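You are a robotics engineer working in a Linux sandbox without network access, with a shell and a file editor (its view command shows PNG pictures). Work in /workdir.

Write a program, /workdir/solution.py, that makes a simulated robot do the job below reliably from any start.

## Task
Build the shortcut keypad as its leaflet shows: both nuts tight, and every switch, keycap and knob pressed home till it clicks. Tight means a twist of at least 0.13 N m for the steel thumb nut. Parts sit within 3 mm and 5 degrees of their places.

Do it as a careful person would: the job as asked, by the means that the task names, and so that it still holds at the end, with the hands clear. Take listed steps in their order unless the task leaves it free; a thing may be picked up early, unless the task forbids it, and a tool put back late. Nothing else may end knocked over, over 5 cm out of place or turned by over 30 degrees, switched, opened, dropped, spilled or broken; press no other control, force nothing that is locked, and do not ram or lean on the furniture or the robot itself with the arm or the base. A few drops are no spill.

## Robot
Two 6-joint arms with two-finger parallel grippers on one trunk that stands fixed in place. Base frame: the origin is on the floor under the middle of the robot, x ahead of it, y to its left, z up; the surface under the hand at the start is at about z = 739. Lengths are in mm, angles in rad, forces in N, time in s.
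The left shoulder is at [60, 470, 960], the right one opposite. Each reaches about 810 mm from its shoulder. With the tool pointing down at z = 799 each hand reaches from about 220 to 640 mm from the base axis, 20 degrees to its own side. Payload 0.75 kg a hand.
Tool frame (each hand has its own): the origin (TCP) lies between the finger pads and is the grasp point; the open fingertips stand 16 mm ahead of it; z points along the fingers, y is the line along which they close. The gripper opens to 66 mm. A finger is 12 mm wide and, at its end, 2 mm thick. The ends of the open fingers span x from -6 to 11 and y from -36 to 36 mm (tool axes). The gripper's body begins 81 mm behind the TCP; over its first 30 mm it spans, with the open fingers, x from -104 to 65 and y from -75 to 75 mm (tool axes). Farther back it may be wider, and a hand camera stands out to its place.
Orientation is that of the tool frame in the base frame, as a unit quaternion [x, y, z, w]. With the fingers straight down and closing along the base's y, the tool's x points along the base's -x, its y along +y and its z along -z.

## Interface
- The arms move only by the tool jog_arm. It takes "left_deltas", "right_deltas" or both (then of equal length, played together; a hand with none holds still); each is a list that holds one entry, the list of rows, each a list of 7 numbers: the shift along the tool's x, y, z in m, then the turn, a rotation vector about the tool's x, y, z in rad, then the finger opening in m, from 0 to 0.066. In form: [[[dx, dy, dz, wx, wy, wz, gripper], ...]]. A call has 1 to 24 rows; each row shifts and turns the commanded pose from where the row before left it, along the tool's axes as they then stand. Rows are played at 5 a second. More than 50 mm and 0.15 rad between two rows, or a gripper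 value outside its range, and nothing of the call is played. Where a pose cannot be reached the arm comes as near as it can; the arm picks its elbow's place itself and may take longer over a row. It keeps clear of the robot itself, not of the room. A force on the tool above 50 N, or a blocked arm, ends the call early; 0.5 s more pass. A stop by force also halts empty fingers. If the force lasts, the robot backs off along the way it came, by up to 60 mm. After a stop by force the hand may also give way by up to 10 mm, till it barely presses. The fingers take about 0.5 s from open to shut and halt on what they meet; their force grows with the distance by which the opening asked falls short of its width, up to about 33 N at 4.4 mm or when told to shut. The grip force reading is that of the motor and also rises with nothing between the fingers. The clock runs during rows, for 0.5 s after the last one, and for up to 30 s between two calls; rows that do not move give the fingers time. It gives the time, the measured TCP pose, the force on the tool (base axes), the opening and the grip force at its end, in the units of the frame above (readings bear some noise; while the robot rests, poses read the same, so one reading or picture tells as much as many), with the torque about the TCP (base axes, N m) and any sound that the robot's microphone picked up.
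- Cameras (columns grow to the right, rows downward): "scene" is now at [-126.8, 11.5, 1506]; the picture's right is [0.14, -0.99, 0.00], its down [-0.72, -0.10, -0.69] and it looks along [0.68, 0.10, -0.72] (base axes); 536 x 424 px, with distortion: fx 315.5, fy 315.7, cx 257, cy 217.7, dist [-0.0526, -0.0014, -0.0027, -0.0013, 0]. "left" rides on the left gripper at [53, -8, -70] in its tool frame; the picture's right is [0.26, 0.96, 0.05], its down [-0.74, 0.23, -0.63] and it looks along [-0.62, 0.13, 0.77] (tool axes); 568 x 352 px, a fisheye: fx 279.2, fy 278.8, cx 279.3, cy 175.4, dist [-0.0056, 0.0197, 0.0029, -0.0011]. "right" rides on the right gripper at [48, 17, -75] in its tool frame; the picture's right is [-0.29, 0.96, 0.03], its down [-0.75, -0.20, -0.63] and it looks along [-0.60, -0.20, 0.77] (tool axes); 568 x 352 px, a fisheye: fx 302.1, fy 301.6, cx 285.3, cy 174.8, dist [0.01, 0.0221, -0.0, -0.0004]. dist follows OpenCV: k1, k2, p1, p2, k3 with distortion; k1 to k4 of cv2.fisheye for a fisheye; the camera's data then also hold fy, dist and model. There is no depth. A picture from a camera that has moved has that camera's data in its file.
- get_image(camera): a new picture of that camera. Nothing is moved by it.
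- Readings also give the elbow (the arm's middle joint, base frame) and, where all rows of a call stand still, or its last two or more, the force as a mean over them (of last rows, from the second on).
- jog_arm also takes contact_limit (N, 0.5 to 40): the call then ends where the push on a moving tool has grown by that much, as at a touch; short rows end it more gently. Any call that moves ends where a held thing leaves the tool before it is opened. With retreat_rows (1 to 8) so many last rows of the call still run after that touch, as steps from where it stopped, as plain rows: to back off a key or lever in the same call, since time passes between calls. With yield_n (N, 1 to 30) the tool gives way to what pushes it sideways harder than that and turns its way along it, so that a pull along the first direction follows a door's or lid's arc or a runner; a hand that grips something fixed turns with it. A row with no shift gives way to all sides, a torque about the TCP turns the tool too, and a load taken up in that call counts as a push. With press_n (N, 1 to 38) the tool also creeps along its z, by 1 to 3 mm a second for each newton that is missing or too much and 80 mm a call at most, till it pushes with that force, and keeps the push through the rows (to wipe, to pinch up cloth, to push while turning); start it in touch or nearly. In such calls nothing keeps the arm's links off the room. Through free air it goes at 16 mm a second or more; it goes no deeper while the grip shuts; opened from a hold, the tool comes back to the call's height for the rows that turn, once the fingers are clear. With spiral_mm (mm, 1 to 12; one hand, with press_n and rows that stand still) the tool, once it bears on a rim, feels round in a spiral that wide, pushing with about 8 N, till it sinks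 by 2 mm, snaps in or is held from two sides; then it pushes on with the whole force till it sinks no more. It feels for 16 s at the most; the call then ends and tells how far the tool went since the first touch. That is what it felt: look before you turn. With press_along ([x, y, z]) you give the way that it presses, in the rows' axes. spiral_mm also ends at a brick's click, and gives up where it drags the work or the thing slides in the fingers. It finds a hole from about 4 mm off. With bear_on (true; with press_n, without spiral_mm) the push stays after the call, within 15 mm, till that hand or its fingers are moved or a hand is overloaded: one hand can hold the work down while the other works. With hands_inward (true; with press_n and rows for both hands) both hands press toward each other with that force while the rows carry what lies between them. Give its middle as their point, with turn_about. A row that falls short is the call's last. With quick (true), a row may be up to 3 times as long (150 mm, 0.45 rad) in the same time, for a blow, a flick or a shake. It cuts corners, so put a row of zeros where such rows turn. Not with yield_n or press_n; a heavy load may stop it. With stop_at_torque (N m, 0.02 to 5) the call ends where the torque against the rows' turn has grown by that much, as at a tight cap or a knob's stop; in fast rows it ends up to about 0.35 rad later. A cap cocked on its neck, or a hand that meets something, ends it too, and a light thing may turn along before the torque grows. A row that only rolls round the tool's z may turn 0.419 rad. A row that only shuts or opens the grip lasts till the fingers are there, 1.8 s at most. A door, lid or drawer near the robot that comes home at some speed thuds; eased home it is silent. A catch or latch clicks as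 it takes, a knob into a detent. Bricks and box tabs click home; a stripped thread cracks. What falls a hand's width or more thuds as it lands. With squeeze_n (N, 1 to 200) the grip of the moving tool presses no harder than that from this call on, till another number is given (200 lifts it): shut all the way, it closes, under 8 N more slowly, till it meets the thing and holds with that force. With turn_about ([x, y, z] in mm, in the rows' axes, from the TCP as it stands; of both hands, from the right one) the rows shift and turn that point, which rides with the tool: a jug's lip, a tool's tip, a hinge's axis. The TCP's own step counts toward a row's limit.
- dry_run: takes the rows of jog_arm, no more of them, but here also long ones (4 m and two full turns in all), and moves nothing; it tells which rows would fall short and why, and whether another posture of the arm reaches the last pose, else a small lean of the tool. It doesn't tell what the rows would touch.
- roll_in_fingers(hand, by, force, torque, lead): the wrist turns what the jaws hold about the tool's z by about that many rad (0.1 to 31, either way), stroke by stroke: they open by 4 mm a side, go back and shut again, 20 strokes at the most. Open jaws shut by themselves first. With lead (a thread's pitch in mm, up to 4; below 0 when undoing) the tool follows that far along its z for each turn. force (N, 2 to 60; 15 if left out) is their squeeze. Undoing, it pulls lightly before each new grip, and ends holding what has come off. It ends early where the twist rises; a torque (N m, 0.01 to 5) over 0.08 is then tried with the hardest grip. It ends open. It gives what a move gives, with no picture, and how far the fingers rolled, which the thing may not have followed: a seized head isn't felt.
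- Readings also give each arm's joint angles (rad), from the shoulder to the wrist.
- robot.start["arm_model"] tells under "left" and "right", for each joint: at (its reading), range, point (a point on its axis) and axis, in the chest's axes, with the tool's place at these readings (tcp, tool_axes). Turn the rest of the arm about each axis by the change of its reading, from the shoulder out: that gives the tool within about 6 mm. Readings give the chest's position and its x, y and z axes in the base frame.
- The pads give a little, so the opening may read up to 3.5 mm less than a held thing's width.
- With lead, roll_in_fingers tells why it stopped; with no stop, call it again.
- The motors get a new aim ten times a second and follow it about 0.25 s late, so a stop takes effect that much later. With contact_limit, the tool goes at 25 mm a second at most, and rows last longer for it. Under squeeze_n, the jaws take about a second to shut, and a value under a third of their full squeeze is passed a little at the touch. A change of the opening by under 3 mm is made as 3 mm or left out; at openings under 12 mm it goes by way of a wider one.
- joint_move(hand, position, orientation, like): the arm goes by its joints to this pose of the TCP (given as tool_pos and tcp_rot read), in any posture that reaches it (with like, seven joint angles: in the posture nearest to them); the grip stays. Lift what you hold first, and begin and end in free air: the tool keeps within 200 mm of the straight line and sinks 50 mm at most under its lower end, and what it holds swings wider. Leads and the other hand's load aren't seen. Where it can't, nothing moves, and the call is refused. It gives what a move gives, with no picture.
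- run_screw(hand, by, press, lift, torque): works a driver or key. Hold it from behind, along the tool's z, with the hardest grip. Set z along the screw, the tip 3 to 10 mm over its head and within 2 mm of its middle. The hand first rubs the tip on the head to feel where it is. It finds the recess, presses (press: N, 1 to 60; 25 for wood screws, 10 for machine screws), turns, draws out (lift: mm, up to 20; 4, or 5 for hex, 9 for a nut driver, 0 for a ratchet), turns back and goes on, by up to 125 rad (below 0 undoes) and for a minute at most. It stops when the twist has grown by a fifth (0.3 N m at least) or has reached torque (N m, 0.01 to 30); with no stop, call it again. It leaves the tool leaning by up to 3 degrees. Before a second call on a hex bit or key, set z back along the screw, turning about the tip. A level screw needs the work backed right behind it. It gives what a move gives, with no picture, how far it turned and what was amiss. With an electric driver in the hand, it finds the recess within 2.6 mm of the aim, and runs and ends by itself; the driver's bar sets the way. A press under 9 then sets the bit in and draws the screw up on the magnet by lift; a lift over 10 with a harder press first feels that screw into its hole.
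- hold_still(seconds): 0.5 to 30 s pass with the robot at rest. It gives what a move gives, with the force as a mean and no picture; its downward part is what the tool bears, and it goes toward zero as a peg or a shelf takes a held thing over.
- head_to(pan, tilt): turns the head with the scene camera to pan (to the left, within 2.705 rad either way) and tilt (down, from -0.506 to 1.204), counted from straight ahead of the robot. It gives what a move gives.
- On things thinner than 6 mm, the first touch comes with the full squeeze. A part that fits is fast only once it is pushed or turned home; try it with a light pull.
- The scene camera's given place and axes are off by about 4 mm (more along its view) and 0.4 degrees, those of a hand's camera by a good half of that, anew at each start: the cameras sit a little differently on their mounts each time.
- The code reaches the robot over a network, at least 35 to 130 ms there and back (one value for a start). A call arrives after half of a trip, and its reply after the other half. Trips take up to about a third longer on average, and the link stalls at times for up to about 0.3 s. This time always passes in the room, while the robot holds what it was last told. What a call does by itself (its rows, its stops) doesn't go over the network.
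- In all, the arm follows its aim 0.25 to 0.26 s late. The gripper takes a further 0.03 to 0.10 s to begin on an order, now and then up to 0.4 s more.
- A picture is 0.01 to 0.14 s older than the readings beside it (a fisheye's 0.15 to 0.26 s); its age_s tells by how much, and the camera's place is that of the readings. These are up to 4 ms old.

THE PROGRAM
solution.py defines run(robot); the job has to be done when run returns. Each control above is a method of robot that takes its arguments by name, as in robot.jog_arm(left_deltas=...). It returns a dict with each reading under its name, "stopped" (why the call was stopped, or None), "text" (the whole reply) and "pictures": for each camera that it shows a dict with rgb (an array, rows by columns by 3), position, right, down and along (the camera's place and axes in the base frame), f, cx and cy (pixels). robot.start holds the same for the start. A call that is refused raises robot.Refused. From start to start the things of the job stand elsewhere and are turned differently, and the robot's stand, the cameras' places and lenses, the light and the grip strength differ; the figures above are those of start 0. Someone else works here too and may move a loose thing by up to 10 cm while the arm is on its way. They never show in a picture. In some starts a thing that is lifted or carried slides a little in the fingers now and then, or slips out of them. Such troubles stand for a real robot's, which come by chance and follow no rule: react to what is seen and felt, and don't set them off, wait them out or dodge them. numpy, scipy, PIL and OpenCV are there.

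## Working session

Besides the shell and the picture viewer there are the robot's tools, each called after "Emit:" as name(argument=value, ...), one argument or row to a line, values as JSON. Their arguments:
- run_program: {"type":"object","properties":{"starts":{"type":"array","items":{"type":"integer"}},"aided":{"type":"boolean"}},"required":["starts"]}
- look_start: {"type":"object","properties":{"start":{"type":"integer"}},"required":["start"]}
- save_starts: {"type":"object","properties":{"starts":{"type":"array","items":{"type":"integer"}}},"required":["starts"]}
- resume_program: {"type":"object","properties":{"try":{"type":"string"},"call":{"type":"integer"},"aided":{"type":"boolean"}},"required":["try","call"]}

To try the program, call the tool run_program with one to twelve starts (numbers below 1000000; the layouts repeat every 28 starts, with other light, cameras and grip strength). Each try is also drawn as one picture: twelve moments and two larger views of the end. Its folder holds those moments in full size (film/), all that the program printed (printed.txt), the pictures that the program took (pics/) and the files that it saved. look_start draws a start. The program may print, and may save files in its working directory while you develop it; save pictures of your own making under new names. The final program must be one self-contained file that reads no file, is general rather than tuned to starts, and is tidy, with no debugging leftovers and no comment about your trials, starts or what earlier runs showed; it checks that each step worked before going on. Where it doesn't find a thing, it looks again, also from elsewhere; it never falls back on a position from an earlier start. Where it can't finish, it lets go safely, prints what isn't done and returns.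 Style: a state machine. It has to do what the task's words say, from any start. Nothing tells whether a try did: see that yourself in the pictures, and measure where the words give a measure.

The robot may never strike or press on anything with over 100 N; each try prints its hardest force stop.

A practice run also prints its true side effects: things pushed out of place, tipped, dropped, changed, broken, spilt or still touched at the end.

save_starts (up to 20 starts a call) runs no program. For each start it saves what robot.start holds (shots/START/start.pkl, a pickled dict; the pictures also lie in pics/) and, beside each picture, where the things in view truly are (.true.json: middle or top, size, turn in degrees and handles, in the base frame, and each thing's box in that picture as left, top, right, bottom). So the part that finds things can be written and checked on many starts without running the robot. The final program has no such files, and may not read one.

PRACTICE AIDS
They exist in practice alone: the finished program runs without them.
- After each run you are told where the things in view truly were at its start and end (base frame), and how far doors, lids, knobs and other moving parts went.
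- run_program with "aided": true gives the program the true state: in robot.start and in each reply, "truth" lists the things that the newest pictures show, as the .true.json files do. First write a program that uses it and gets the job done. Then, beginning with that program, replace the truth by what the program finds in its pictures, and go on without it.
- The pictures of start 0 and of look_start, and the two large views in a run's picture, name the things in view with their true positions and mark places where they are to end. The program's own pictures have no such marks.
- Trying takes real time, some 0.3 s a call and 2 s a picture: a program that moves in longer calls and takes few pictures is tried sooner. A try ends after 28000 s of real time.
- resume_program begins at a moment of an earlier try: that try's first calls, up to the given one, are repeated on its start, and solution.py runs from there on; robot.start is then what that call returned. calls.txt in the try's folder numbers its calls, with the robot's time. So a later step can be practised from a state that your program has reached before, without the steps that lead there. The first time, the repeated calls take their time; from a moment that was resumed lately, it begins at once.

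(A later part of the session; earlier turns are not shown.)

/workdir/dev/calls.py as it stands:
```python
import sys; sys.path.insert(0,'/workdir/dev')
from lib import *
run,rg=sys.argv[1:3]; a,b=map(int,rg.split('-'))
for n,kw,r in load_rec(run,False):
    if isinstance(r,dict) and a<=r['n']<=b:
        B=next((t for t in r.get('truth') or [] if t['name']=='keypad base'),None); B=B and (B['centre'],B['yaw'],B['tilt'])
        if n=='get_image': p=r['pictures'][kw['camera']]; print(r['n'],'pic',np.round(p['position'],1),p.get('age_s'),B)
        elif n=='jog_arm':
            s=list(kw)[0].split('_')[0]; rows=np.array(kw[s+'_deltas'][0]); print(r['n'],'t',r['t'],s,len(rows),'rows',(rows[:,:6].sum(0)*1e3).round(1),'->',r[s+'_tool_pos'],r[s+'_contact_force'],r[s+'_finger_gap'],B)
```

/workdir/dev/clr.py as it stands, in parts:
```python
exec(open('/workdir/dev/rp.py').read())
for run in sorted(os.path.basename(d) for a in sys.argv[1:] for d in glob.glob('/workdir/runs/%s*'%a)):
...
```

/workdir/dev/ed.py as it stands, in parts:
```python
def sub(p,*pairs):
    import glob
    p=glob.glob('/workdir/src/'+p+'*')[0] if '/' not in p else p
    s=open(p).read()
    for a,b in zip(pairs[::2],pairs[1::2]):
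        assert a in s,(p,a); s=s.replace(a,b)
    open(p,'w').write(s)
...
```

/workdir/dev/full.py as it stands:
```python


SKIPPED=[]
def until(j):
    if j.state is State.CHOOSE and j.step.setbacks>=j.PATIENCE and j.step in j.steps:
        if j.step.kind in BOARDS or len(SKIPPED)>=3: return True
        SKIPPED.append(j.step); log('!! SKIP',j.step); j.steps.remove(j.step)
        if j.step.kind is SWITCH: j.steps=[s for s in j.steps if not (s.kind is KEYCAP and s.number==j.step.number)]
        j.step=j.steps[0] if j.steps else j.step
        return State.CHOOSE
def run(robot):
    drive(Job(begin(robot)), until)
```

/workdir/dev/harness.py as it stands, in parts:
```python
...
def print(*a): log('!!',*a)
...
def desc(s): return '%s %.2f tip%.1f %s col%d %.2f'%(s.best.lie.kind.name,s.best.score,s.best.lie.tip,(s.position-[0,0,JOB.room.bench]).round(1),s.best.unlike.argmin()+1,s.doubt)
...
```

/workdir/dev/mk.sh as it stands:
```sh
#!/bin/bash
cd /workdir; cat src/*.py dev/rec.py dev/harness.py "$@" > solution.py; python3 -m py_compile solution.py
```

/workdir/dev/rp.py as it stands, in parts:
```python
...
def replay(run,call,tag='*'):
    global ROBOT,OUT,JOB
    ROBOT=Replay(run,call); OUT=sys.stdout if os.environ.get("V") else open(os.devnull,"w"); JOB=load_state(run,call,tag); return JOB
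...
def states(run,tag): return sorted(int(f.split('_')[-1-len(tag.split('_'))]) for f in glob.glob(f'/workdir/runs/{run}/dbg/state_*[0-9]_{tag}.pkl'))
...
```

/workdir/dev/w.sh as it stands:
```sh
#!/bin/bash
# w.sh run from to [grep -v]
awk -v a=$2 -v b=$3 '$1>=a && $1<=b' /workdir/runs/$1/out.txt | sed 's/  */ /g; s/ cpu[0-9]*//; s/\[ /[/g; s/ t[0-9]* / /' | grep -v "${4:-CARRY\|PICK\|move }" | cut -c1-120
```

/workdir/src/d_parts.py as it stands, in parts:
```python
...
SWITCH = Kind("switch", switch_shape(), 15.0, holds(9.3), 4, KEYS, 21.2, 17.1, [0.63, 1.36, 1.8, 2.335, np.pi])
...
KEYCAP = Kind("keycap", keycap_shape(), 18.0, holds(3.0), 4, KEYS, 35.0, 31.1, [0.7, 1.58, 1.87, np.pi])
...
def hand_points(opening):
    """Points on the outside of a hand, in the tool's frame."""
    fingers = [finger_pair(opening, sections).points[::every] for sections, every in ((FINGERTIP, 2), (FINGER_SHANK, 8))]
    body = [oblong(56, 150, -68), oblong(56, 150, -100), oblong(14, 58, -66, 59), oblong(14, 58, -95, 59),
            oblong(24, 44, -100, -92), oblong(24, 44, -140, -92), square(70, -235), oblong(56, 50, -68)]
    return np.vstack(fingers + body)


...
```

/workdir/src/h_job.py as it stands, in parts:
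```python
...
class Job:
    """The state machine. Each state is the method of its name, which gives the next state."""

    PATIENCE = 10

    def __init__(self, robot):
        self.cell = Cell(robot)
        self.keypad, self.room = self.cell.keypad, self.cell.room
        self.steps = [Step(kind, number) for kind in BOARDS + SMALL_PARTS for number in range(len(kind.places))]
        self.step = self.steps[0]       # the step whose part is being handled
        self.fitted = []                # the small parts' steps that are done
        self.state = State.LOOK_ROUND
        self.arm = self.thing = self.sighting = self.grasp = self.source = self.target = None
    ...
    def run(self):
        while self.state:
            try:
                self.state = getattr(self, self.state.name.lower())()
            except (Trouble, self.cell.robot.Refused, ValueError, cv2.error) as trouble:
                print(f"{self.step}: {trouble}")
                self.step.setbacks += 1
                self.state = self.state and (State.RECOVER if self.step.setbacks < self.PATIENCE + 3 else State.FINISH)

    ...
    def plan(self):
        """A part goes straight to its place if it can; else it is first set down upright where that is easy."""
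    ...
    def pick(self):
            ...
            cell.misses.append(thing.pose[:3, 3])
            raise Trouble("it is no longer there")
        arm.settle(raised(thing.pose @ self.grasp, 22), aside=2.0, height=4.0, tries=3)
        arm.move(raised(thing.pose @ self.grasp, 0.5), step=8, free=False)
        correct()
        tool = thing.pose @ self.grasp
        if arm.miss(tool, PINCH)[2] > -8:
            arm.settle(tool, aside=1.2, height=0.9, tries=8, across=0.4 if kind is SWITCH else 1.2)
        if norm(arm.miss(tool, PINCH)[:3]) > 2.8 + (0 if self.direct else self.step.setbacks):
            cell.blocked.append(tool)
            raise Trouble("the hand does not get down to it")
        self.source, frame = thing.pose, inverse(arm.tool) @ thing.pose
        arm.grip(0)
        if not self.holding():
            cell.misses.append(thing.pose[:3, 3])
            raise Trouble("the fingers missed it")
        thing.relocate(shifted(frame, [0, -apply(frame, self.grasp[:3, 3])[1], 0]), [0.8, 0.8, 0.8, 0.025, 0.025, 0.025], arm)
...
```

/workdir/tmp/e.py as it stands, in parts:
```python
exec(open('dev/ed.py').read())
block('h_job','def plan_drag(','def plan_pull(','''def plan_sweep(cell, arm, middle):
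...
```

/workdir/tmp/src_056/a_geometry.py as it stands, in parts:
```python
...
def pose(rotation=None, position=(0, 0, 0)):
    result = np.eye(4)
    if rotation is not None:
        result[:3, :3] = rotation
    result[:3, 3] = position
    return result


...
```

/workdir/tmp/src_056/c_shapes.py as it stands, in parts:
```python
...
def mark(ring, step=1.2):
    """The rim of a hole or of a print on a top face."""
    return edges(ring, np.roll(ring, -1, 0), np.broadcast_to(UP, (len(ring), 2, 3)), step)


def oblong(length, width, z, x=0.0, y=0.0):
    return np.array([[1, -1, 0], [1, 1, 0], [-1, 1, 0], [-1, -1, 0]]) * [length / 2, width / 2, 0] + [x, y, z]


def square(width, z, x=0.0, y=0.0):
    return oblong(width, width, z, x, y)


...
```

```bash
cd /workdir && python3 dev/calls.py 056_start63 1001-1010 | cut -c1-130; python3 dev/show.py 056_start63 2 0.9 1006 1008; python3 dev/calls.py 056_start67 692-700 | cut -c1-130;  bash dev/w.sh 056_start67 684 740 "move \|fit \|CARRY"
```

```text
1001 t 1637.1 right 15 rows [ 355.9 -214.7 -166.5  184.7  283.8 1065.6] -> [326.1, -435.3, 899.8] [9.4, 2.5, -2.0] 66.0 ([420.0, -
1002 t 1642.0 left 21 rows [-288.6  -23.7   84.4 -373.9 -209.7 2307.6] -> [471.7, 128.7, 843.1] [-5.5, 7.6, 1.6] 30.6 ([420.0, -12
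1003 t 1645.2 left 13 rows [ -32.   130.    68.6 -101.3  188.1  914.4] -> [531.5, -1.2, 799.7] [-9.9, 13.9, 3.6] 30.6 ([420.0, -12
1004 pic [520.3   6.4 886.5] 0.2 ([420.0, -12.0, 752.0], -75.0, 0)
1005 t 1646.9 left 5 rows [-20.3  -1.8  19.5  -0.9  -7.6  14.9] -> [531.2, -2.9, 777.4] [1.6, -2.3, 2.7] 30.6 ([420.0, -12.0, 752.
1006 pic [519.8   5.2 864.8] 0.211 ([420.0, -12.0, 752.0], -75.0, 0)
1007 t 1648.7 left 5 rows [-8.9  3.5 13.7 -9.2 10.8 -6. ] -> [535.0, -8.0, 775.0] [-9.7, 12.2, 17.1] 30.6 ([424.0, -16.0, 752.0], 
1008 pic [522.2   0.8 861.7] 0.203 ([424.0, -16.0, 752.0], -75.0, 0)
1009 t 1649.6 left 1 rows [0. 0. 0. 0. 0. 0.] -> [535.5, -8.6, 775.2] [-9.5, 12.6, 16.6] 37.6 ([424.0, -16.0, 752.0], -75.0, 0)
1010 t 1652.0 left 9 rows [ 68.8   4.5 -63.  -22.5  34.3 -19.4] -> [536.4, -7.9, 824.3] [11.1, -15.4, -5.3] 37.6 ([425.0, -17.0, 7
[1006, 1008]
692 t 1121.2 left 12 rows [    0.      0.      0.      0.      0.  -4875.6] -> [429.5, 45.7, 772.7] [-3.9, -3.1, 0.7] 26.4 ([462.0
693 t 1122.1 left 2 rows [  6.   -5.5 -25.5  59.   12.5  77. ] -> [435.4, 50.5, 774.3] [8.6, -10.5, -4.9] 26.4 ([462.0, -34.0, 748
694 t 1123.5 left 4 rows [ -2.4  -0.3   2.7 -38.2  33.5  -3.9] -> [437.1, 53.3, 774.3] [6.6, -7.8, -3.3] 26.4 ([462.0, -34.0, 748.
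695 t 1124.5 left 1 rows [0. 0. 0. 0. 0. 0.] -> [437.2, 53.1, 774.4] [12.3, -15.1, -0.8] 12.3 ([459.0, -34.0, 748.0], 96.0, 0)
696 t 1125.4 left 2 rows [  0.   0.   0.   0.   0. 800.] -> [436.9, 53.4, 774.5] [6.2, -8.0, 0.3] 12.0 ([462.0, -35.0, 748.0], 95.
697 t 1126.4 left 2 rows [  0.   0.   0.   0.   0. 800.] -> [438.1, 56.3, 774.2] [5.6, -6.2, -0.4] 11.4 ([465.0, -37.0, 748.0], 94
698 t 1127.4 left 2 rows [  0.   0.   0.   0.   0. 800.] -> [441.7, 60.7, 774.3] [1.0, 3.2, -0.1] 10.8 ([466.0, -39.0, 748.0], 93.
699 t 1129.0 left 2 rows [  0.   0.   0.   0.   0. 800.] -> [442.6, 62.9, 775.5] [-7.2, 8.8, 0.7] 0.0 ([467.0, -43.0, 748.0], 95.0
700 t 1130.3 left 1 rows [0. 0. 0. 0. 0. 0.] -> [442.6, 62.4, 775.5] [2.5, -3.9, 0.1] 6.0 ([467.0, -43.0, 748.0], 95.0, 0)
699 >> stopped in row 2 (left hand): the held thing left the tool; the commanded pose is now the measured one
699 !! thumb nut 2: the left arm was stopped: stopped in row 2 (left hand): the held thing left the tool; the commanded 
699 RECOVER thumb nut 2
707 CHECK thumb nut 2
712 sits [0.7 0.8 25.7 2.1 -0.8 -0.1] | steel thu 446 55 z25 yaw140 tilt0
712 TIGHTEN thumb nut 2
718 press 14 [0.1 0.7 25.7 2.3 -0.2 29.9] [-2.8, -1.8, 15.7]
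725 twist q2.05 0.158 gap 14.4
726 twist q1.64 0.131 gap 14.4
727 twist q1.24 0.210 gap 14.7
728 twist q1.03 0.123 gap 14.7
729 twist q0.84 0.101 gap 14.4
730 twist q0.65 0.267 gap 14.4
732 twist q0.24 0.102 gap 14.4
733 twist q0.04 0.217 gap 14.1
736 CHECK thumb nut 2
```

View /workdir/tmp/m.png

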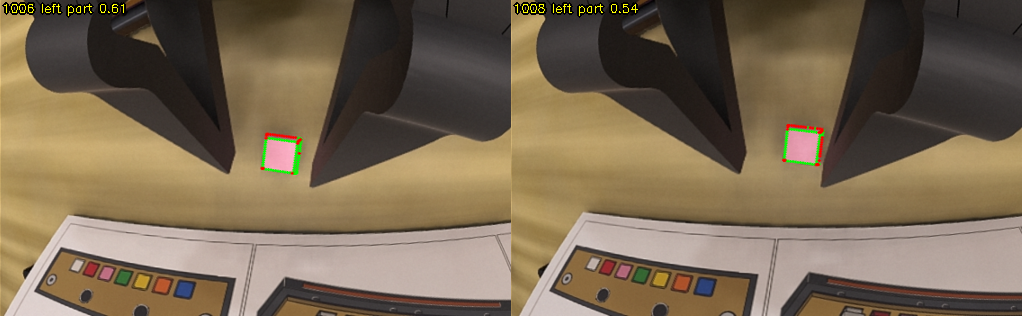

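```bash
cd /workdir && grep -n "^def mark" -A8 src/c_shapes.py; python3 - <<'E'
exec(open('dev/ed.py').read())
sub('d_parts','''    body = [oblong(56, 150, -68), oblong(56, 150, -100), oblong(14, 58, -66, 59), oblong(14, 58, -95, 59),
            oblong(24, 44, -100, -92), oblong(24, 44, -140, -92), square(70, -235), oblong(56, 50, -68)]
    return np.vstack(fingers + body)
''','''    front = [mark(outline, 11).points for outline in (oblong(56, 150, -68), oblong(14, 58, -66, 59), oblong(24, 44, -100, -92))]
    back = [oblong(56, 150, -100), oblong(14, 58, -95, 59), oblong(24, 44, -140, -92), square(70, -235)]
    return np.vstack(fingers + front + back)
''')
sub('h_job','    PATIENCE = 10\n','    PATIENCE = 16\n',
'''except (Trouble, self.cell.robot.Refused, ValueError, cv2.error) as trouble:''','''except (Trouble, self.cell.robot.Refused, ValueError, ArithmeticError, LookupError, cv2.error) as trouble:''',
'''(0 if self.direct else self.step.setbacks):''','''(0 if self.direct else min(self.step.setbacks, 8)):''')
E
grep -n "setbacks" src/h_job.py | cut -c1-150; grep -n "hand_points" src/*.py | wc -l; grep -n -B1 "^def hand_points" src/d_parts.py; cat > tmp/a.py <<'E'
exec(open('/workdir/dev/rp.py').read())
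builtins.print(len(hand_points(30)), hand_points(30)[:,0].min(), hand_points(30)[:,1].max())
j=replay('056_start63',1000,'PLAN'); builtins.print(j.plan()); P=j.thing.pose@j.grasp; builtins.print(j.arm.side,j.direct,np.arcsin(-P[2,0]),P.round(2))
E
python3 tmp/a.py
```

```text
77:def mark(ring, step=1.2):
78-    """The rim of a hole or of a print on a top face."""
79-    return edges(ring, np.roll(ring, -1, 0), np.broadcast_to(UP, (len(ring), 2, 3)), step)
80-
81-
82-def oblong(length, width, z, x=0.0, y=0.0):
83-    return np.array([[1, -1, 0], [1, 1, 0], [-1, 1, 0], [-1, -1, 0]]) * [length / 2, width / 2, 0] + [x, y, z]
84-
85-
157:        self.setbacks, self.pushes, self.placed, self.fast = 0, 0, False, kind in BOARDS
163:        return min(0.85 + 0.11 * self.setbacks, 1.5)
191:                self.step.setbacks += 1
192:                self.state = self.state and (State.RECOVER if self.step.setbacks < self.PATIENCE + 3 else State.FINISH)
262:        if not self.steps or self.step.setbacks >= self.PATIENCE and self.step in self.steps:
322:                if doubtful or self.kept_free is None and self.step.setbacks < 4 and self.may_be_mistaken(parts):
327:        self.step.setbacks += 1.5
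348:            detour = (0.9 if kind is SWITCH else 0.45) + (0.5 if arm is fitter else 1.0) * step.setbacks
362:            if least > 4 + 0.5 * step.setbacks and not cell.covers(self.keypad, frame[:3, 3]):
385:        self.step.setbacks += 1
406:        if norm(arm.miss(tool, PINCH)[:3]) > 2.8 + (0 if self.direct else min(self.step.setbacks, 8)):
435:        self.step.setbacks += 0.5
533:        while not arm.clicked and force < most and arm.force < 43 + 2 * self.step.setbacks and norm(arm.miss(start, point)[:2]) < 5:
643:        higher = 1.8 + 0.3 * step.setbacks if kind is NUT and step.fast else 5
9
113-
114:def hand_points(opening):
305 -104.0 75.0
State.PICK
left False 0.7000666260045054 [[ -0.76   0.11   0.64 536.56]
 [  0.08   0.99  -0.07  -6.21]
 [ -0.64  -0.    -0.76 758.02]
 [  0.     0.     0.     1.  ]]
```

```bash
cd /workdir && bash dev/mk.sh dev/full.py && rm -rf tmp/src_059 && cp -r src tmp/src_059
```

```text
(no output)
```

Emit:
run_program(
  starts=[86,87,88,89,91,93,124,70,71,72],
  aided=true,
)

```text
start 86: the program ran to its end; ended at 4154 s after 2179 calls; force stops 0; side effects: kp switch white on the floor; picture: runs/059_start86/film.png
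truly, at the start (base frame, mm): keypad base middle [531.0, 34.0, 744.0], turned -92.0 degrees; keypad circuit board middle [365.0, 137.0, 749.0], turned -90.0 degrees; switch plate middle [425.0, -112.0, 743.0], turned -91.0 degrees; steel thumb nut middle [530.0, -259.0, 734.0], turned -25.0 degrees; steel thumb nut middle [414.0, -268.0, 734.0], turned -9.0 degrees; pink key switch middle [545.0, 203.0, 744.0], turned 163.0 degrees; orange key switch middle [640.0, 169.0, 738.0], turned 19.0 degrees; yellow key switch middle [663.0, 277.0, 738.0], turned 10.0 degrees; red key switch middle [448.0, 89.0, 738.0], turned 126.0 degrees; green key switch middle [376.0, 283.0, 738.0], turned 161.0 degrees; blue key switch middle [452.0, 321.0, 738.0], turned -96.0 degrees; white key switch middle [523.0, 298.0, 744.0], turned -60.0 degrees; pink keycap middle [347.0, -247.0, 734.0], turned -11.0 degrees; orange keycap middle [446.0, 143.0, 734.0], turned 147.0 degrees; yellow keycap middle [560.0, -235.0, 734.0], turned -66.0 degrees; red keycap middle [545.0, -194.0, 734.0], turned 89.0 degrees
truly, at the end (base frame, mm): keypad base middle [476.0, 1.0, 744.0], turned -89.0 degrees; keypad circuit board middle [476.0, 0.0, 758.0], turned -90.0 degrees; switch plate middle [476.0, 1.0, 752.0], turned -90.0 degrees; steel thumb nut middle [488.0, -95.0, 759.0], turned 45.0 degrees; steel thumb nut middle [486.0, 97.0, 759.0], turned 149.0 degrees; orange key switch middle [460.0, 47.0, 755.0], turned -1.0 degrees; yellow key switch middle [460.0, 24.0, 755.0], turned -89.0 degrees; red key switch middle [460.0, 1.0, 755.0], turned -90.0 degrees; green key switch middle [460.0, -23.0, 755.0], turned -90.0 degrees; blue key switch middle [461.0, -46.0, 755.0], turned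 91.0 degrees; pink keycap middle [460.0, 70.0, 765.0], turned 0.0 degrees; orange keycap middle [460.0, 47.0, 765.0], turned 91.0 degrees; yellow keycap middle [460.0, 24.0, 765.0], turned 0.0 degrees; red keycap middle [460.0, 1.0, 765.0], turned -179.0 degrees; green keycap middle [460.0, -23.0, 765.0], turned 90.0 degrees; blue keycap middle [461.0, -46.0, 765.0], turned 179.0 degrees

start 87: the program ran to its end; ended at 2273 s after 1363 calls; force stops 0; side effects: none; picture: runs/059_start87/film.png
truly, at the start (base frame, mm): keypad base middle [469.0, -45.0, 740.0], turned 96.0 degrees; keypad circuit board middle [330.0, 227.0, 745.0], turned -82.0 degrees; switch plate middle [315.0, -3.0, 738.0], turned 90.0 degrees; steel thumb nut middle [266.0, 269.0, 730.0], turned 94.0 degrees; steel thumb nut middle [555.0, -6.0, 730.0], turned 0.0 degrees; blue key switch middle [282.0, 371.0, 734.0], turned 10.0 degrees; orange key switch middle [498.0, 132.0, 734.0], turned -144.0 degrees; yellow key switch middle [417.0, 172.0, 734.0], turned -31.0 degrees; green key switch middle [275.0, 136.0, 734.0], turned 149.0 degrees; pink key switch middle [383.0, 294.0, 734.0], turned 92.0 degrees; red key switch middle [625.0, 341.0, 734.0], turned -56.0 degrees; white key switch middle [508.0, 275.0, 740.0], turned -118.0 degrees; blue keycap middle [451.0, -220.0, 730.0], turned 46.0 degrees; orange keycap middle [430.0, 117.0, 730.0], turned -164.0 degrees; yellow keycap middle [298.0, -139.0, 730.0], turned 127.0 degrees; green keycap middle [356.0, -183.0, 730.0], turned -122.0 degrees
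truly, at the end (base frame, mm): keypad base middle [452.0, -23.0, 740.0], turned 96.0 degrees; keypad circuit board middle [452.0, -23.0, 753.0], turned 95.0 degrees; switch plate middle [452.0, -23.0, 747.0], turned 95.0 degrees; steel thumb nut middle [432.0, 69.0, 754.0], turned -177.0 degrees; steel thumb nut middle [450.0, -118.0, 754.0], turned -50.0 degrees; blue key switch middle [473.0, -89.0, 751.0], turned -175.0 degrees; orange key switch middle [471.0, -66.0, 751.0], turned 6.0 degrees; yellow key switch middle [469.0, -44.0, 751.0], turned -174.0 degrees; green key switch middle [467.0, -21.0, 751.0], turned -84.0 degrees; pink key switch middle [465.0, 1.0, 751.0], turned -174.0 degrees; red key switch middle [463.0, 23.0, 751.0], turned -85.0 degrees; white key switch middle [460.0, 46.0, 751.0], turned 6.0 degrees; orange keycap middle [471.0, -66.0, 760.0], turned 95.0 degrees; yellow keycap middle [469.0, -44.0, 760.0], turned 6.0 degrees; green keycap middle [467.0, -21.0, 760.0], turned 95.0 degrees; pink keycap middle [465.0, 1.0, 760.0], turned 5.0 degrees

start 88: the program ran to its end; ended at 2479 s after 1526 calls; force stops 0; side effects: none; picture: runs/059_start88/film.png
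truly, at the start (base frame, mm): keypad base middle [475.0, -86.0, 752.0], turned -95.0 degrees; keypad circuit board middle [287.0, -186.0, 747.0], turned 77.0 degrees; switch plate middle [338.0, 82.0, 759.0], turned -93.0 degrees; steel thumb nut middle [473.0, -448.0, 742.0], turned 71.0 degrees; steel thumb nut middle [362.0, -318.0, 742.0], turned 114.0 degrees; orange key switch middle [569.0, 216.0, 746.0], turned -75.0 degrees; yellow key switch middle [542.0, 44.0, 746.0], turned -130.0 degrees; green key switch middle [617.0, 163.0, 746.0], turned -44.0 degrees; pink key switch middle [435.0, 184.0, 752.0], turned 89.0 degrees; red key switch middle [555.0, 88.0, 746.0], turned 128.0 degrees; white key switch middle [281.0, 98.0, 746.0], turned -23.0 degrees; blue keycap middle [370.0, -84.0, 742.0], turned -64.0 degrees; yellow keycap middle [382.0, -151.0, 742.0], turned -127.0 degrees; green keycap middle [402.0, -264.0, 742.0], turned 149.0 degrees; pink keycap middle [555.0, -353.0, 742.0], turned 91.0 degrees; red keycap middle [491.0, -239.0, 742.0], turned 93.0 degrees
truly, at the end (base frame, mm): keypad base middle [410.0, -23.0, 752.0], turned -94.0 degrees; keypad circuit board middle [409.0, -24.0, 766.0], turned -94.0 degrees; switch plate middle [409.0, -23.0, 760.0], turned -94.0 degrees; steel thumb nut middle [428.0, 73.0, 767.0], turned -6.0 degrees; steel thumb nut middle [414.0, -122.0, 767.0], turned -50.0 degrees; yellow key switch middle [395.0, 1.0, 763.0], turned 176.0 degrees; green key switch middle [394.0, -22.0, 763.0], turned -94.0 degrees; red key switch middle [391.0, -69.0, 763.0], turned 86.0 degrees; white key switch middle [389.0, -93.0, 763.0], turned -4.0 degrees; blue keycap middle [399.0, 48.0, 774.0], turned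 -95.0 degrees; orange keycap middle [397.0, 25.0, 774.0], turned -94.0 degrees; yellow keycap middle [395.0, 1.0, 774.0], turned -95.0 degrees; green keycap middle [394.0, -22.0, 774.0], turned 175.0 degrees; pink keycap middle [392.0, -46.0, 774.0], turned 86.0 degrees; red keycap middle [391.0, -69.0, 774.0], turned 176.0 degrees; white keycap middle [389.0, -93.0, 774.0], turned -94.0 degrees

start 89: the program ran to its end; ended at 2596 s after 1551 calls; force stops 0; side effects: none; picture: runs/059_start89/film.png
truly, at the start (base frame, mm): keypad base middle [502.0, 78.0, 755.0], turned -74.0 degrees; keypad circuit board middle [366.0, -99.0, 751.0], turned 100.0 degrees; switch plate middle [313.0, 185.0, 762.0], turned -81.0 degrees; steel thumb nut middle [477.0, -75.0, 745.0], turned 101.0 degrees; steel thumb nut middle [429.0, 37.0, 745.0], turned -140.0 degrees; green key switch middle [597.0, 378.0, 749.0], turned -74.0 degrees; orange key switch middle [349.0, 308.0, 749.0], turned 137.0 degrees; yellow key switch middle [492.0, 279.0, 756.0], turned -127.0 degrees; red key switch middle [319.0, 352.0, 749.0], turned 132.0 degrees; blue key switch middle [359.0, 248.0, 749.0], turned -68.0 degrees; pink key switch middle [417.0, 198.0, 749.0], turned -58.0 degrees; white key switch middle [383.0, 114.0, 749.0], turned 74.0 degrees; green keycap middle [461.0, -269.0, 745.0], turned -53.0 degrees; orange keycap middle [506.0, -154.0, 745.0], turned 129.0 degrees; yellow keycap middle [602.0, -164.0, 745.0], turned -177.0 degrees; red keycap middle [301.0, -73.0, 745.0], turned -170.0 degrees
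truly, at the end (base frame, mm): keypad base middle [421.0, -1.0, 755.0], turned -92.0 degrees; keypad circuit board middle [421.0, -1.0, 769.0], turned -92.0 degrees; switch plate middle [421.0, -1.0, 763.0], turned -92.0 degrees; steel thumb nut middle [436.0, 97.0, 770.0], turned 29.0 degrees; steel thumb nut middle [429.0, -99.0, 770.0], turned 59.0 degrees; yellow key switch middle [406.0, 23.0, 767.0], turned 88.0 degrees; red key switch middle [405.0, 0.0, 767.0], turned -92.0 degrees; white key switch middle [402.0, -71.0, 767.0], turned 88.0 degrees; green keycap middle [407.0, 71.0, 777.0], turned -92.0 degrees; orange keycap middle [407.0, 47.0, 777.0], turned 88.0 degrees; yellow keycap middle [406.0, 23.0, 777.0], turned -92.0 degrees; red keycap middle [405.0, 0.0, 777.0], turned 178.0 degrees; blue keycap middle [404.0, -24.0, 777.0], turned 178.0 degrees; pink keycap middle [403.0, -47.0, 777.0], turned 87.0 degrees; white keycap middle [402.0, -71.0, 777.0], turned -2.0 degrees; black knob middle [435.0, -37.0, 776.0], turned -140.0 degrees

start 91: the program ran to its end; ended at 1878 s after 1177 calls; force stops 0; side effects: none; picture: runs/059_start91/film.png
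truly, at the start (base frame, mm): keypad base middle [434.0, -17.0, 752.0], turned -67.0 degrees; keypad circuit board middle [580.0, 357.0, 747.0], turned -174.0 degrees; switch plate middle [320.0, -108.0, 750.0], turned 92.0 degrees; steel thumb nut middle [252.0, -30.0, 742.0], turned -169.0 degrees; steel thumb nut middle [516.0, -221.0, 742.0], turned -148.0 degrees; blue key switch middle [258.0, 98.0, 746.0], turned 22.0 degrees; orange key switch middle [428.0, 275.0, 752.0], turned -177.0 degrees; yellow key switch middle [299.0, 315.0, 746.0], turned 152.0 degrees; green key switch middle [548.0, 51.0, 746.0], turned 15.0 degrees; pink key switch middle [250.0, 313.0, 746.0], turned -23.0 degrees; red key switch middle [356.0, 230.0, 746.0], turned 91.0 degrees; white key switch middle [376.0, 138.0, 746.0], turned 66.0 degrees; blue keycap middle [400.0, -269.0, 742.0], turned -28.0 degrees; orange keycap middle [415.0, -179.0, 742.0], turned 161.0 degrees; yellow keycap middle [511.0, -164.0, 742.0], turned -38.0 degrees; green keycap middle [263.0, -96.0, 742.0], turned 6.0 degrees
truly, at the end (base frame, mm): keypad base middle [398.0, -5.0, 752.0], turned -88.0 degrees; keypad circuit board middle [398.0, -5.0, 765.0], turned -88.0 degrees; switch plate middle [398.0, -5.0, 759.0], turned -88.0 degrees; steel thumb nut middle [406.0, 88.0, 766.0], turned -39.0 degrees; steel thumb nut middle [413.0, -97.0, 766.0], turned -122.0 degrees; orange key switch middle [382.0, 39.0, 762.0], turned 92.0 degrees; yellow key switch middle [383.0, 17.0, 762.0], turned -88.0 degrees; blue keycap middle [381.0, 61.0, 772.0], turned -88.0 degrees; orange keycap middle [382.0, 39.0, 772.0], turned 2.0 degrees; yellow keycap middle [383.0, 17.0, 772.0], turned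 3.0 degrees; green keycap middle [384.0, -5.0, 772.0], turned -87.0 degrees; pink keycap middle [385.0, -27.0, 772.0], turned 2.0 degrees; red keycap middle [386.0, -50.0, 772.0], turned 2.0 degrees; black knob middle [414.0, -37.0, 771.0], turned 11.0 degrees; black knob middle [411.0, 29.0, 771.0], turned 64.0 degrees; green shorts middle [347.0, 529.0, 769.0], its own corners (two of the hem, then the upper outer ends) [[303.0, 558.0, 739.0], [338.0, 447.0, 739.0], [383.0, 488.0, 741.0], [401.0, 523.0, 739.0]], the middle of its top edge [458.0, 510.0, 757.0], 23% lying open

start 93: the program ran to its end; ended at 2512 s after 1491 calls; force stops 0; side effects: none; picture: runs/059_start93/film.png
truly, at the start (base frame, mm): keypad base middle [474.0, 52.0, 751.0], turned 91.0 degrees; keypad circuit board middle [282.0, 250.0, 756.0], turned -92.0 degrees; switch plate middle [339.0, -83.0, 749.0], turned -73.0 degrees; steel thumb nut middle [371.0, 158.0, 742.0], turned 155.0 degrees; steel thumb nut middle [483.0, -131.0, 742.0], turned 83.0 degrees; blue key switch middle [418.0, 355.0, 752.0], turned -9.0 degrees; orange key switch middle [479.0, 200.0, 746.0], turned 19.0 degrees; yellow key switch middle [447.0, 198.0, 746.0], turned 23.0 degrees; green key switch middle [573.0, 353.0, 746.0], turned -147.0 degrees; pink key switch middle [291.0, 372.0, 746.0], turned -170.0 degrees; red key switch middle [390.0, 100.0, 746.0], turned -83.0 degrees; white key switch middle [352.0, 264.0, 746.0], turned -72.0 degrees; blue keycap middle [438.0, -112.0, 742.0], turned -113.0 degrees; orange keycap middle [337.0, -217.0, 742.0], turned 6.0 degrees; yellow keycap middle [408.0, 63.0, 742.0], turned -135.0 degrees; green keycap middle [542.0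, 83.0, 742.0], turned 103.0 degrees
truly, at the end (base frame, mm): keypad base middle [452.0, 25.0, 751.0], turned 92.0 degrees; keypad circuit board middle [452.0, 26.0, 765.0], turned 92.0 degrees; switch plate middle [452.0, 26.0, 759.0], turned 92.0 degrees; steel thumb nut middle [438.0, 118.0, 765.0], turned -41.0 degrees; steel thumb nut middle [444.0, -68.0, 765.0], turned -99.0 degrees; blue key switch middle [469.0, -41.0, 762.0], turned -89.0 degrees; orange key switch middle [469.0, -19.0, 762.0], turned -89.0 degrees; yellow key switch middle [468.0, 4.0, 762.0], turned -178.0 degrees; green key switch middle [467.0, 26.0, 762.0], turned -178.0 degrees; pink key switch middle [467.0, 48.0, 762.0], turned 92.0 degrees; red key switch middle [466.0, 71.0, 762.0], turned -179.0 degrees; white key switch middle [465.0, 93.0, 762.0], turned -88.0 degrees; blue keycap middle [469.0, -41.0, 772.0], turned 92.0 degrees; orange keycap middle [469.0, -19.0, 772.0], turned -89.0 degrees; yellow keycap middle [468.0, 4.0, 772.0], turned -179.0 degrees; green keycap middle [467.0, 26.0, 772.0], turned 2.0 degrees

start 124: the program ran to its end; ended at 3828 s after 2198 calls; force stops 0; side effects: none; picture: runs/059_start124/film.png
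truly, at the start (base frame, mm): keypad base middle [455.0, 37.0, 742.0], turned -86.0 degrees; keypad circuit board middle [310.0, 190.0, 747.0], turned -94.0 degrees; switch plate middle [322.0, -120.0, 740.0], turned -85.0 degrees; steel thumb nut middle [656.0, -302.0, 732.0], turned 126.0 degrees; steel thumb nut middle [348.0, 267.0, 732.0], turned 89.0 degrees; yellow key switch middle [555.0, 354.0, 736.0], turned 112.0 degrees; red key switch middle [360.0, 152.0, 736.0], turned 42.0 degrees; blue key switch middle [474.0, 265.0, 742.0], turned 57.0 degrees; pink key switch middle [617.0, 305.0, 736.0], turned -91.0 degrees; white key switch middle [489.0, 354.0, 736.0], turned 153.0 degrees; green keycap middle [486.0, -251.0, 732.0], turned 65.0 degrees; orange keycap middle [567.0, -258.0, 732.0], turned 89.0 degrees; yellow keycap middle [518.0, 94.0, 732.0], turned -51.0 degrees; blue keycap middle [436.0, -187.0, 732.0], turned 176.0 degrees; pink keycap middle [550.0, -115.0, 732.0], turned -117.0 degrees; white keycap middle [339.0, 14.0, 732.0], turned 83.0 degrees
truly, at the end (base frame, mm): keypad base middle [387.0, 48.0, 742.0], turned -86.0 degrees; keypad circuit board middle [387.0, 48.0, 755.0], turned -86.0 degrees; switch plate middle [387.0, 48.0, 749.0], turned -86.0 degrees; steel thumb nut middle [405.0, -43.0, 756.0], turned -52.0 degrees; steel thumb nut middle [391.0, 142.0, 756.0], turned -20.0 degrees; green key switch middle [367.0, 114.0, 753.0], turned -86.0 degrees; orange key switch middle [369.0, 92.0, 753.0], turned 4.0 degrees; yellow key switch middle [371.0, 69.0, 753.0], turned 95.0 degrees; pink key switch middle [376.0, 3.0, 753.0], turned -86.0 degrees; white key switch middle [377.0, -19.0, 753.0], turned -86.0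 degrees; green keycap middle [367.0, 114.0, 762.0], turned 4.0 degrees; orange keycap middle [369.0, 92.0, 762.0], turned 94.0 degrees; yellow keycap middle [518.0, 94.0, 732.0], turned -51.0 degrees; red keycap middle [372.0, 47.0, 762.0], turned -176.0 degrees; blue keycap middle [374.0, 25.0, 762.0], turned -86.0 degrees; pink keycap middle [376.0, 3.0, 762.0], turned -86.0 degrees

start 70: the program ran to its end; ended at 2166 s after 1369 calls; force stops 0; side effects: none; picture: runs/059_start70/film.png
truly, at the start (base frame, mm): keypad base middle [488.0, -34.0, 744.0], turned -100.0 degrees; keypad circuit board middle [287.0, 191.0, 740.0], turned 90.0 degrees; switch plate middle [350.0, -152.0, 742.0], turned 91.0 degrees; steel thumb nut middle [430.0, -176.0, 734.0], turned -177.0 degrees; steel thumb nut middle [439.0, -298.0, 734.0], turned 74.0 degrees; pink key switch middle [572.0, 221.0, 738.0], turned 97.0 degrees; orange key switch middle [406.0, 48.0, 738.0], turned 138.0 degrees; yellow key switch middle [564.0, 9.0, 738.0], turned -155.0 degrees; red key switch middle [461.0, 249.0, 738.0], turned 91.0 degrees; blue key switch middle [369.0, 244.0, 738.0], turned -85.0 degrees; white key switch middle [390.0, 15.0, 738.0], turned 171.0 degrees; pink keycap middle [425.0, -247.0, 734.0], turned 53.0 degrees; orange keycap middle [414.0, -38.0, 734.0], turned -62.0 degrees; yellow keycap middle [345.0, 207.0, 734.0], turned 85.0 degrees; red keycap middle [413.0, -120.0, 734.0], turned -107.0 degrees; green keycap middle [657.0, -293.0, 734.0], turned 115.0 degrees
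truly, at the end (base frame, mm): keypad base middle [416.0, -27.0, 744.0], turned -92.0 degrees; keypad circuit board middle [416.0, -27.0, 758.0], turned -92.0 degrees; switch plate middle [416.0, -27.0, 752.0], turned -92.0 degrees; steel thumb nut middle [425.0, -125.0, 759.0], turned 80.0 degrees; steel thumb nut middle [430.0, 71.0, 759.0], turned -90.0 degrees; yellow key switch middle [401.0, -3.0, 756.0], turned 178.0 degrees; red key switch middle [400.0, -27.0, 756.0], turned 88.0 degrees; blue key switch middle [399.0, -74.0, 756.0], turned 89.0 degrees; white key switch middle [398.0, -97.0, 756.0], turned -1.0 degrees; pink keycap middle [402.0, 44.0, 766.0], turned -2.0 degrees; orange keycap middle [401.0, 20.0, 766.0], turned -91.0 degrees; yellow keycap middle [401.0, -3.0, 766.0], turned 178.0 degrees; red keycap middle [400.0, -27.0, 766.0], turned 178.0 degrees; green keycap middle [399.0, -50.0, 766.0], turned 178.0 degrees; blue keycap middle [399.0, -74.0, 766.0], turned 88.0 degrees; white keycap middle [398.0, -97.0, 766.0], turned -1.0 degrees

start 71: the program ran to its end; ended at 1944 s after 1197 calls; force stops 0; side effects: none; picture: runs/059_start71/film.png
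truly, at the start (base frame, mm): keypad base middle [467.0, 90.0, 745.0], turned -86.0 degrees; keypad circuit board middle [370.0, 309.0, 750.0], turned -103.0 degrees; switch plate middle [315.0, 32.0, 743.0], turned -99.0 degrees; steel thumb nut middle [330.0, 396.0, 735.0], turned 59.0 degrees; steel thumb nut middle [233.0, -55.0, 735.0], turned -154.0 degrees; green key switch middle [546.0, 112.0, 739.0], turned -26.0 degrees; orange key switch middle [509.0, 266.0, 739.0], turned -123.0 degrees; yellow key switch middle [479.0, 250.0, 739.0], turned -62.0 degrees; red key switch middle [729.0, 300.0, 739.0], turned -54.0 degrees; blue key switch middle [297.0, 257.0, 739.0], turned 120.0 degrees; pink key switch middle [534.0, 310.0, 745.0], turned 75.0 degrees; white key switch middle [479.0, 426.0, 739.0], turned 59.0 degrees; orange keycap middle [358.0, -63.0, 735.0], turned -101.0 degrees; yellow keycap middle [512.0, -61.0, 735.0], turned 149.0 degrees; red keycap middle [428.0, 269.0, 735.0], turned 20.0 degrees; blue keycap middle [450.0, -89.0, 735.0], turned -3.0 degrees
truly, at the end (base frame, mm): keypad base middle [448.0, 20.0, 745.0], turned -90.0 degrees; keypad circuit board middle [448.0, 20.0, 758.0], turned -90.0 degrees; switch plate middle [448.0, 20.0, 752.0], turned -90.0 degrees; steel thumb nut middle [459.0, 115.0, 759.0], turned -31.0 degrees; steel thumb nut middle [460.0, -75.0, 759.0], turned -38.0 degrees; yellow key switch middle [432.0, 43.0, 756.0], turned 90.0 degrees; red key switch middle [432.0, 20.0, 756.0], turned -90.0 degrees; blue key switch middle [433.0, -3.0, 756.0], turned -89.0 degrees; pink key switch middle [433.0, -26.0, 756.0], turned -88.0 degrees; white key switch middle [433.0, -48.0, 756.0], turned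 -90.0 degrees; green keycap middle [432.0, 88.0, 766.0], turned 179.0 degrees; orange keycap middle [432.0, 66.0, 766.0], turned -90.0 degrees; yellow keycap middle [432.0, 43.0, 766.0], turned -180.0 degrees; red keycap middle [432.0, 20.0, 766.0], turned 90.0 degrees; blue keycap middle [433.0, -3.0, 766.0], turned -180.0 degrees; pink keycap middle [433.0, -26.0, 766.0], turned 89.0 degrees

start 72: the program ran to its end; ended at 7779 s after 3919 calls; force stops 0; side effects: none; picture: runs/059_start72/film.png
truly, at the start (base frame, mm): keypad base middle [470.0, -113.0, 756.0], turned -110.0 degrees; keypad circuit board middle [346.0, 30.0, 762.0], turned -100.0 degrees; switch plate middle [272.0, -226.0, 755.0], turned 77.0 degrees; steel thumb nut middle [480.0, 193.0, 747.0], turned -178.0 degrees; steel thumb nut middle [430.0, -408.0, 747.0], turned 123.0 degrees; blue key switch middle [424.0, -14.0, 751.0], turned 67.0 degrees; orange key switch middle [417.0, 71.0, 751.0], turned 16.0 degrees; yellow key switch middle [373.0, 207.0, 751.0], turned 66.0 degrees; green key switch middle [486.0, 100.0, 756.0], turned -34.0 degrees; pink key switch middle [592.0, 71.0, 751.0], turned 102.0 degrees; red key switch middle [560.0, -58.0, 751.0], turned 6.0 degrees; white key switch middle [532.0, 150.0, 756.0], turned 28.0 degrees; blue keycap middle [386.0, -302.0, 747.0], turned -158.0 degrees; orange keycap middle [483.0, -292.0, 747.0], turned -173.0 degrees; yellow keycap middle [291.0, -451.0, 747.0], turned 45.0 degrees; green keycap middle [354.0, -237.0, 747.0], turned 130.0 degrees
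truly, at the end (base frame, mm): keypad base middle [423.0, -56.0, 756.0], turned -92.0 degrees; keypad circuit board middle [423.0, -56.0, 770.0], turned -92.0 degrees; switch plate middle [423.0, -56.0, 764.0], turned -92.0 degrees; steel thumb nut middle [437.0, 39.0, 771.0], turned 24.0 degrees; steel thumb nut middle [431.0, -152.0, 771.0], turned -65.0 degrees; orange key switch middle [289.0, -8.0, 750.0], turned 120.0 degrees; green key switch middle [407.0, -56.0, 768.0], turned -92.0 degrees; pink key switch middle [407.0, -79.0, 768.0], turned 89.0 degrees; red key switch middle [560.0, -58.0, 751.0], turned 6.0 degrees; white key switch middle [405.0, -124.0, 768.0], turned -2.0 degrees; blue keycap middle [386.0, -302.0, 747.0], turned -158.0 degrees; orange keycap middle [483.0, -292.0, 747.0], turned -173.0 degrees; yellow keycap middle [291.0, -451.0, 747.0], turned 45.0 degrees; green keycap middle [354.0, -237.0, 747.0], turned 130.0 degrees; pink keycap middle [408.0, -33.0, 778.0], turned -2.0 degrees; red keycap middle [338.0, -191.0, 747.0], turned -164.0 degrees
```

```bash
cd /workdir; for s in 86 87 88 89 91 93 124 70 71 72; do echo == $s $(grep -c snap runs/059_start$s/out.txt); sed 's/  */ /g; s/ t[0-9]* / /' runs/059_start$s/out.txt | grep '!!' | cut -c1-105 | sed 's/the \(left\|right\) arm was stopped: stopped in row//'; done
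```

```text
== 86 14
316 !! keycap 6: it is no longer there
992 !! switch 7:  21 (left hand): the held thing left the tool; t
1707 !! switch 7: no hand gets at it
1746 !! switch 7: the hand does not get down to it
1780 !! switch 7: no hand gets at it
1787 !! SKIP switch 7
2107 !! done keycap 6 2.5
== 87 16
405 !! thumb nut 1:  1 (right hand): the held thing left the too
443 !! done thumb nut 1 1.5
1243 !! knob 2: it is no longer there
1360 !! done knob 2 2.5
== 88 16
889 !! done switch 3 3.0
999 !! done switch 4 1.5
== 89 16
353 !! thumb nut 1: it is no longer there
530 !! done thumb nut 1 2.0
754 !! done thumb nut 2 2.5
812 !! switch 1: it did not click
837 !! switch 1: it did not click
882 !! done switch 1 2
== 91 16
689 !! switch 4: it did not click
706 !! done switch 4 1
== 93 16
794 !! done switch 2 5.0
1006 !! keycap 2: it is no longer there
1104 !! done keycap 2 2.5
== 124 15
372 !! thumb nut 1:  1 (left hand): the held thing left the tool;
415 !! done thumb nut 1 1
476 !! thumb nut 2:  4 (right hand): the held thing left the too
582 !! thumb nut 2: the fingers have come off it
595 !! done thumb nut 2 2.5
998 !! switch 2: it is no longer there
1162 !! done switch 2 11.0
1240 !! switch 3: it did not click
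1265 !! switch 3: it did not click
1299 !! switch 3:  4 (left hand): the held thing left the tool; t
1329 !! switch 3:  4 (left hand): the held thing left the tool; t
1357 !! switch 3:  4 (left hand): the held thing left the tool; t
1392 !! switch 3:  4 (left hand): the held thing left the tool; t
1418 !! switch 3:  5 (left hand): the held thing left the tool; t
1447 !! switch 3:  4 (left hand): the held thing left the tool; t
1475 !! switch 3:  4 (left hand): the held thing left the tool; t
1504 !! switch 3:  4 (left hand): the held thing left the tool; t
1532 !! switch 3:  4 (left hand): the held thing left the tool; t
1561 !! switch 3:  4 (left hand): the held thing left the tool; t
1594 !! switch 3:  4 (left hand): the held thing left the tool; t
1626 !! switch 3:  4 (left hand): the held thing left the tool; t
1653 !! switch 3:  4 (left hand): the held thing left the tool; t
1680 !! switch 3:  4 (left hand): the held thing left the tool; t
1692 !! SKIP switch 3
1760 !! done switch 4 1.0
== 70 16
752 !! switch 3: the hand does not get down to it
808 !! done switch 3 1
== 71 16
== 72 4
1323 !! SKIP switch 1
2077 !! SKIP switch 2
2891 !! SKIP switch 6
3195 !! keycap 3: it did not click
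3219 !! keycap 3: it did not click
3302 !! keycap 3: it does not sink into its seat
3400 !! keycap 3: it does not sink into its seat
3498 !! keycap 3: it does not sink into its seat
3596 !! keycap 3: it does not sink into its seat
3695 !! keycap 3: it does not sink into its seat
3793 !! keycap 3: it does not sink into its seat
3891 !! keycap 3: it does not sink into its seat
```

```bash
cd /workdir && bash dev/w.sh 059_start72 0 1330 "move \|fit \|CARRY\|  at\|unsett\|press\| at \[\|twist\|FIND" | cut -c1-100 | awk '$1<130 || $1>440' | head -48; cat > tmp/a.py <<'E'
exec(open('/workdir/dev/rp.py').read())
run='059_start72'
np.set_printoptions(precision=2,suppress=True)
n=[k for k in states(run,'CHOOSE') if k>500][0]
j=replay(run,n,'CHOOSE')
for s in j.cell.sightings:
    if s.best.score>0.6 or max(s.matches[SWITCH].score,s.matches[KEYCAP].score)>0.62:
        k=max((SWITCH,KEYCAP),key=lambda k:s.matches[k].score); builtins.print(desc(s),k.name,s.matches[k].unlike)
for a,p in j.cell.palettes.items(): builtins.print(a.side,p.paper,p.keys.round(2).tolist())
E
python3 tmp/a.py
```

```text
0 LOOK_ROUND circuit board
39 SURVEY circuit board
95 parts 14 of 38 missing ['keycap 1', 'keycap 2', 'keycap 3', 'keycap 7'] worst 1.08 scale 0.959
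95 MAKE_ROOM circuit board
95 keypad [472. -114.] -> [432. -84.]
102 inspect switch 0.93 tip0.0 [426.2 -15.2 1.1] col5 1.96
102 SURVEY switch 1
444 CHECK thumb nut 1
448 sits [-0.5 -0.4 28.8 -0.7 1.7 -0. ] | steel thu 428 21 z28 yaw57 tilt0
448 TIGHTEN thumb nut 1
540 CHECK thumb nut 1
546 sits [-0.2 -0.4 24.3 -1.5 1.1 -0.1] | steel thu 428 22 z24 yaw26 tilt0
553 inspect thumb nut 0.80 tip0.0 [430. -409.1 1.1] col1 0.25
553 PICK thumb nut 2
560 gap 13.6
566 START_THREAD thumb nut 2
573 CHECK thumb nut 2
577 sits [-0.1 -0.3 29.6 -1.3 0.4 0.1] | steel thu 433 -166 z28 yaw-34 tilt0
577 TIGHTEN thumb nut 2
671 CHECK thumb nut 2
676 sits [0.1 -0.2 25.2 -1.4 -0.2 0.1] | steel thu 431 -166 z24 yaw-63 tilt0
676 SURVEY switch 1
727 parts 11 of 68 missing ['switch 6', 'keycap 1', 'keycap 2', 'keycap 3', 'keycap 4'] worst 1.07 s
734 inspect thumb nut 0.38 tip1.6 [381.7 -9.3 -1.8] col1 1.87
740 inspect thumb nut 0.34 tip1.6 [437.7 -104. 17.5] col1 1.04
740 SURVEY switch 1
792 parts 9 of 61 missing ['switch 2', 'switch 6', 'keycap 1', 'keycap 2', 'keycap 3', 'keycap 4', '
799 inspect thumb nut 0.40 tip1.6 [403.9 -93.7 17.6] col1 1.60
805 inspect thumb nut 0.35 tip1.6 [402.9 -59.3 6.7] col1 1.56
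811 inspect thumb nut 0.36 tip0.0 [436.9 -106.6 21.3] col1 1.01
817 inspect thumb nut 0.47 tip1.6 [435.8 -36.8 17.6] col1 0.75
823 inspect switch -0.06 tip3.1 [405.7 -25.8 14.2] col5 2.24
823 SURVEY switch 1
874 parts 10 of 77 missing ['switch 6', 'keycap 1', 'keycap 2', 'keycap 3', 'keycap 4', 'keycap 7'] 
881 inspect thumb nut 0.27 tip1.6 [381.8 -9.3 -1.4] col1 2.11
887 inspect thumb nut 0.40 tip0.0 [436.1 -105.6 17.8] col1 0.92
893 inspect thumb nut 0.32 tip0.0 [405.3 -140.8 11.4] col1 1.78
893 SURVEY switch 1
947 parts 11 of 66 missing ['keycap 1', 'keycap 2', 'keycap 3', 'keycap 4', 'keycap 7'] worst 1.49 s
955 inspect thumb nut 0.35 tip1.6 [381.6 -9.6 -1.5] col1 1.96
961 inspect thumb nut 0.16 tip1.6 [402.4 -2.2 15.6] col1 2.69
967 inspect thumb nut 0.16 tip0.0 [695.8 -382.7 1.9] col1 1.48
973 inspect thumb nut 0.44 tip0.0 [436.8 -105.8 18.5] col1 0.83
979 inspect thumb nut 0.84 tip0.0 [432.4 -166.6 25. ] col1 0.18
985 inspect thumb nut 0.15 tip1.6 [270.6 -152.6 -4.3] col1 1.95
985 SURVEY switch 1
1037 parts 11 of 58 missing ['switch 2', 'keycap 1', 'keycap 2', 'keycap 3', 'keycap 4'] worst 1.44 
1044 inspect thumb nut 0.40 tip0.0 [436.4 -105.6 18.2] col1 0.90
knob 0.98 tip0.0 [420.9 128.    0.3] col1 -0.18 keycap [3.91 3.64 2.98 3.17 2.9  4.14 2.17]
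knob 0.98 tip0.0 [ 423.3 -268.     2.1] col1 -0.18 switch [2.58 2.58 2.59 2.55 2.5  2.52 2.59]
switch 0.91 tip0.0 [487.4 100.1   5.7] col4 -0.07 switch [ 1.49  1.66  0.99 -0.07  1.31  2.18  1.02]
thumb nut 0.90 tip0.0 [ 429.6 -409.7    0.4] col1 0.07 switch [1.97 1.97 1.98 1.93 1.89 1.91 1.97]
switch 0.80 tip0.0 [594.1  69.9  -0.2] col5 0.13 switch [1.51 1.   1.11 1.6  0.13 1.33 1.11]
keycap 0.86 tip0.0 [ 448.5 -362.4    0.9] col5 0.24 keycap [0.32 0.32 0.33 0.28 0.24 0.26 0.32]
switch 0.69 tip0.0 [374.8 205.9   0.1] col3 0.36 switch [2.32 1.31 0.36 1.41 1.19 1.94 1.34]
switch 0.63 tip0.0 [532.9 149.4   5.7] col7 0.45 switch [2.31 2.19 1.53 1.59 1.42 2.68 0.45]
switch 0.90 tip0.0 [561.8 -59.2   0.2] col6 0.68 switch [1.73 0.88 1.61 2.1  1.17 0.68 2.02]
keycap 0.91 tip0.0 [ 398.1 -366.5    0.2] col5 0.80 keycap [0.84 0.84 0.86 0.82 0.8  0.82 0.86]
keycap 0.91 tip0.0 [ 290.9 -452.3    1.1] col1 1.09 keycap [1.09 1.1  1.11 1.11 1.12 1.12 1.11]
keycap 0.94 tip0.0 [ 354.6 -238.1    0.4] col5 1.23 keycap [1.27 1.28 1.28 1.26 1.23 1.24 1.28]
switch 0.79 tip0.0 [293.3  -6.1   0.1] col5 1.77 switch [1.78 1.79 1.81 1.78 1.77 1.78 1.81]
right [150.72 138.03 117.16] [[0.0, 0.02, 0.03], [0.0, 0.02, 0.02], [0.0, 0.0, 0.0], [0.03, 0.04, 0.0], [0.07, 0.07, 0.0], [0.06, 0.05, 0.0], [0.0, 0.01, 0.0]]
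left [224.2  199.68 180.05] [[1.47, 1.51, 0.0], [0.0, 1.5, 1.21], [0.0, 0.42, 1.15], [1.06, 0.0, 0.77], [0.0, 1.09, 0.39], [0.0, 2.15, 1.15], [0.0, 0.02, 0.04]]
```

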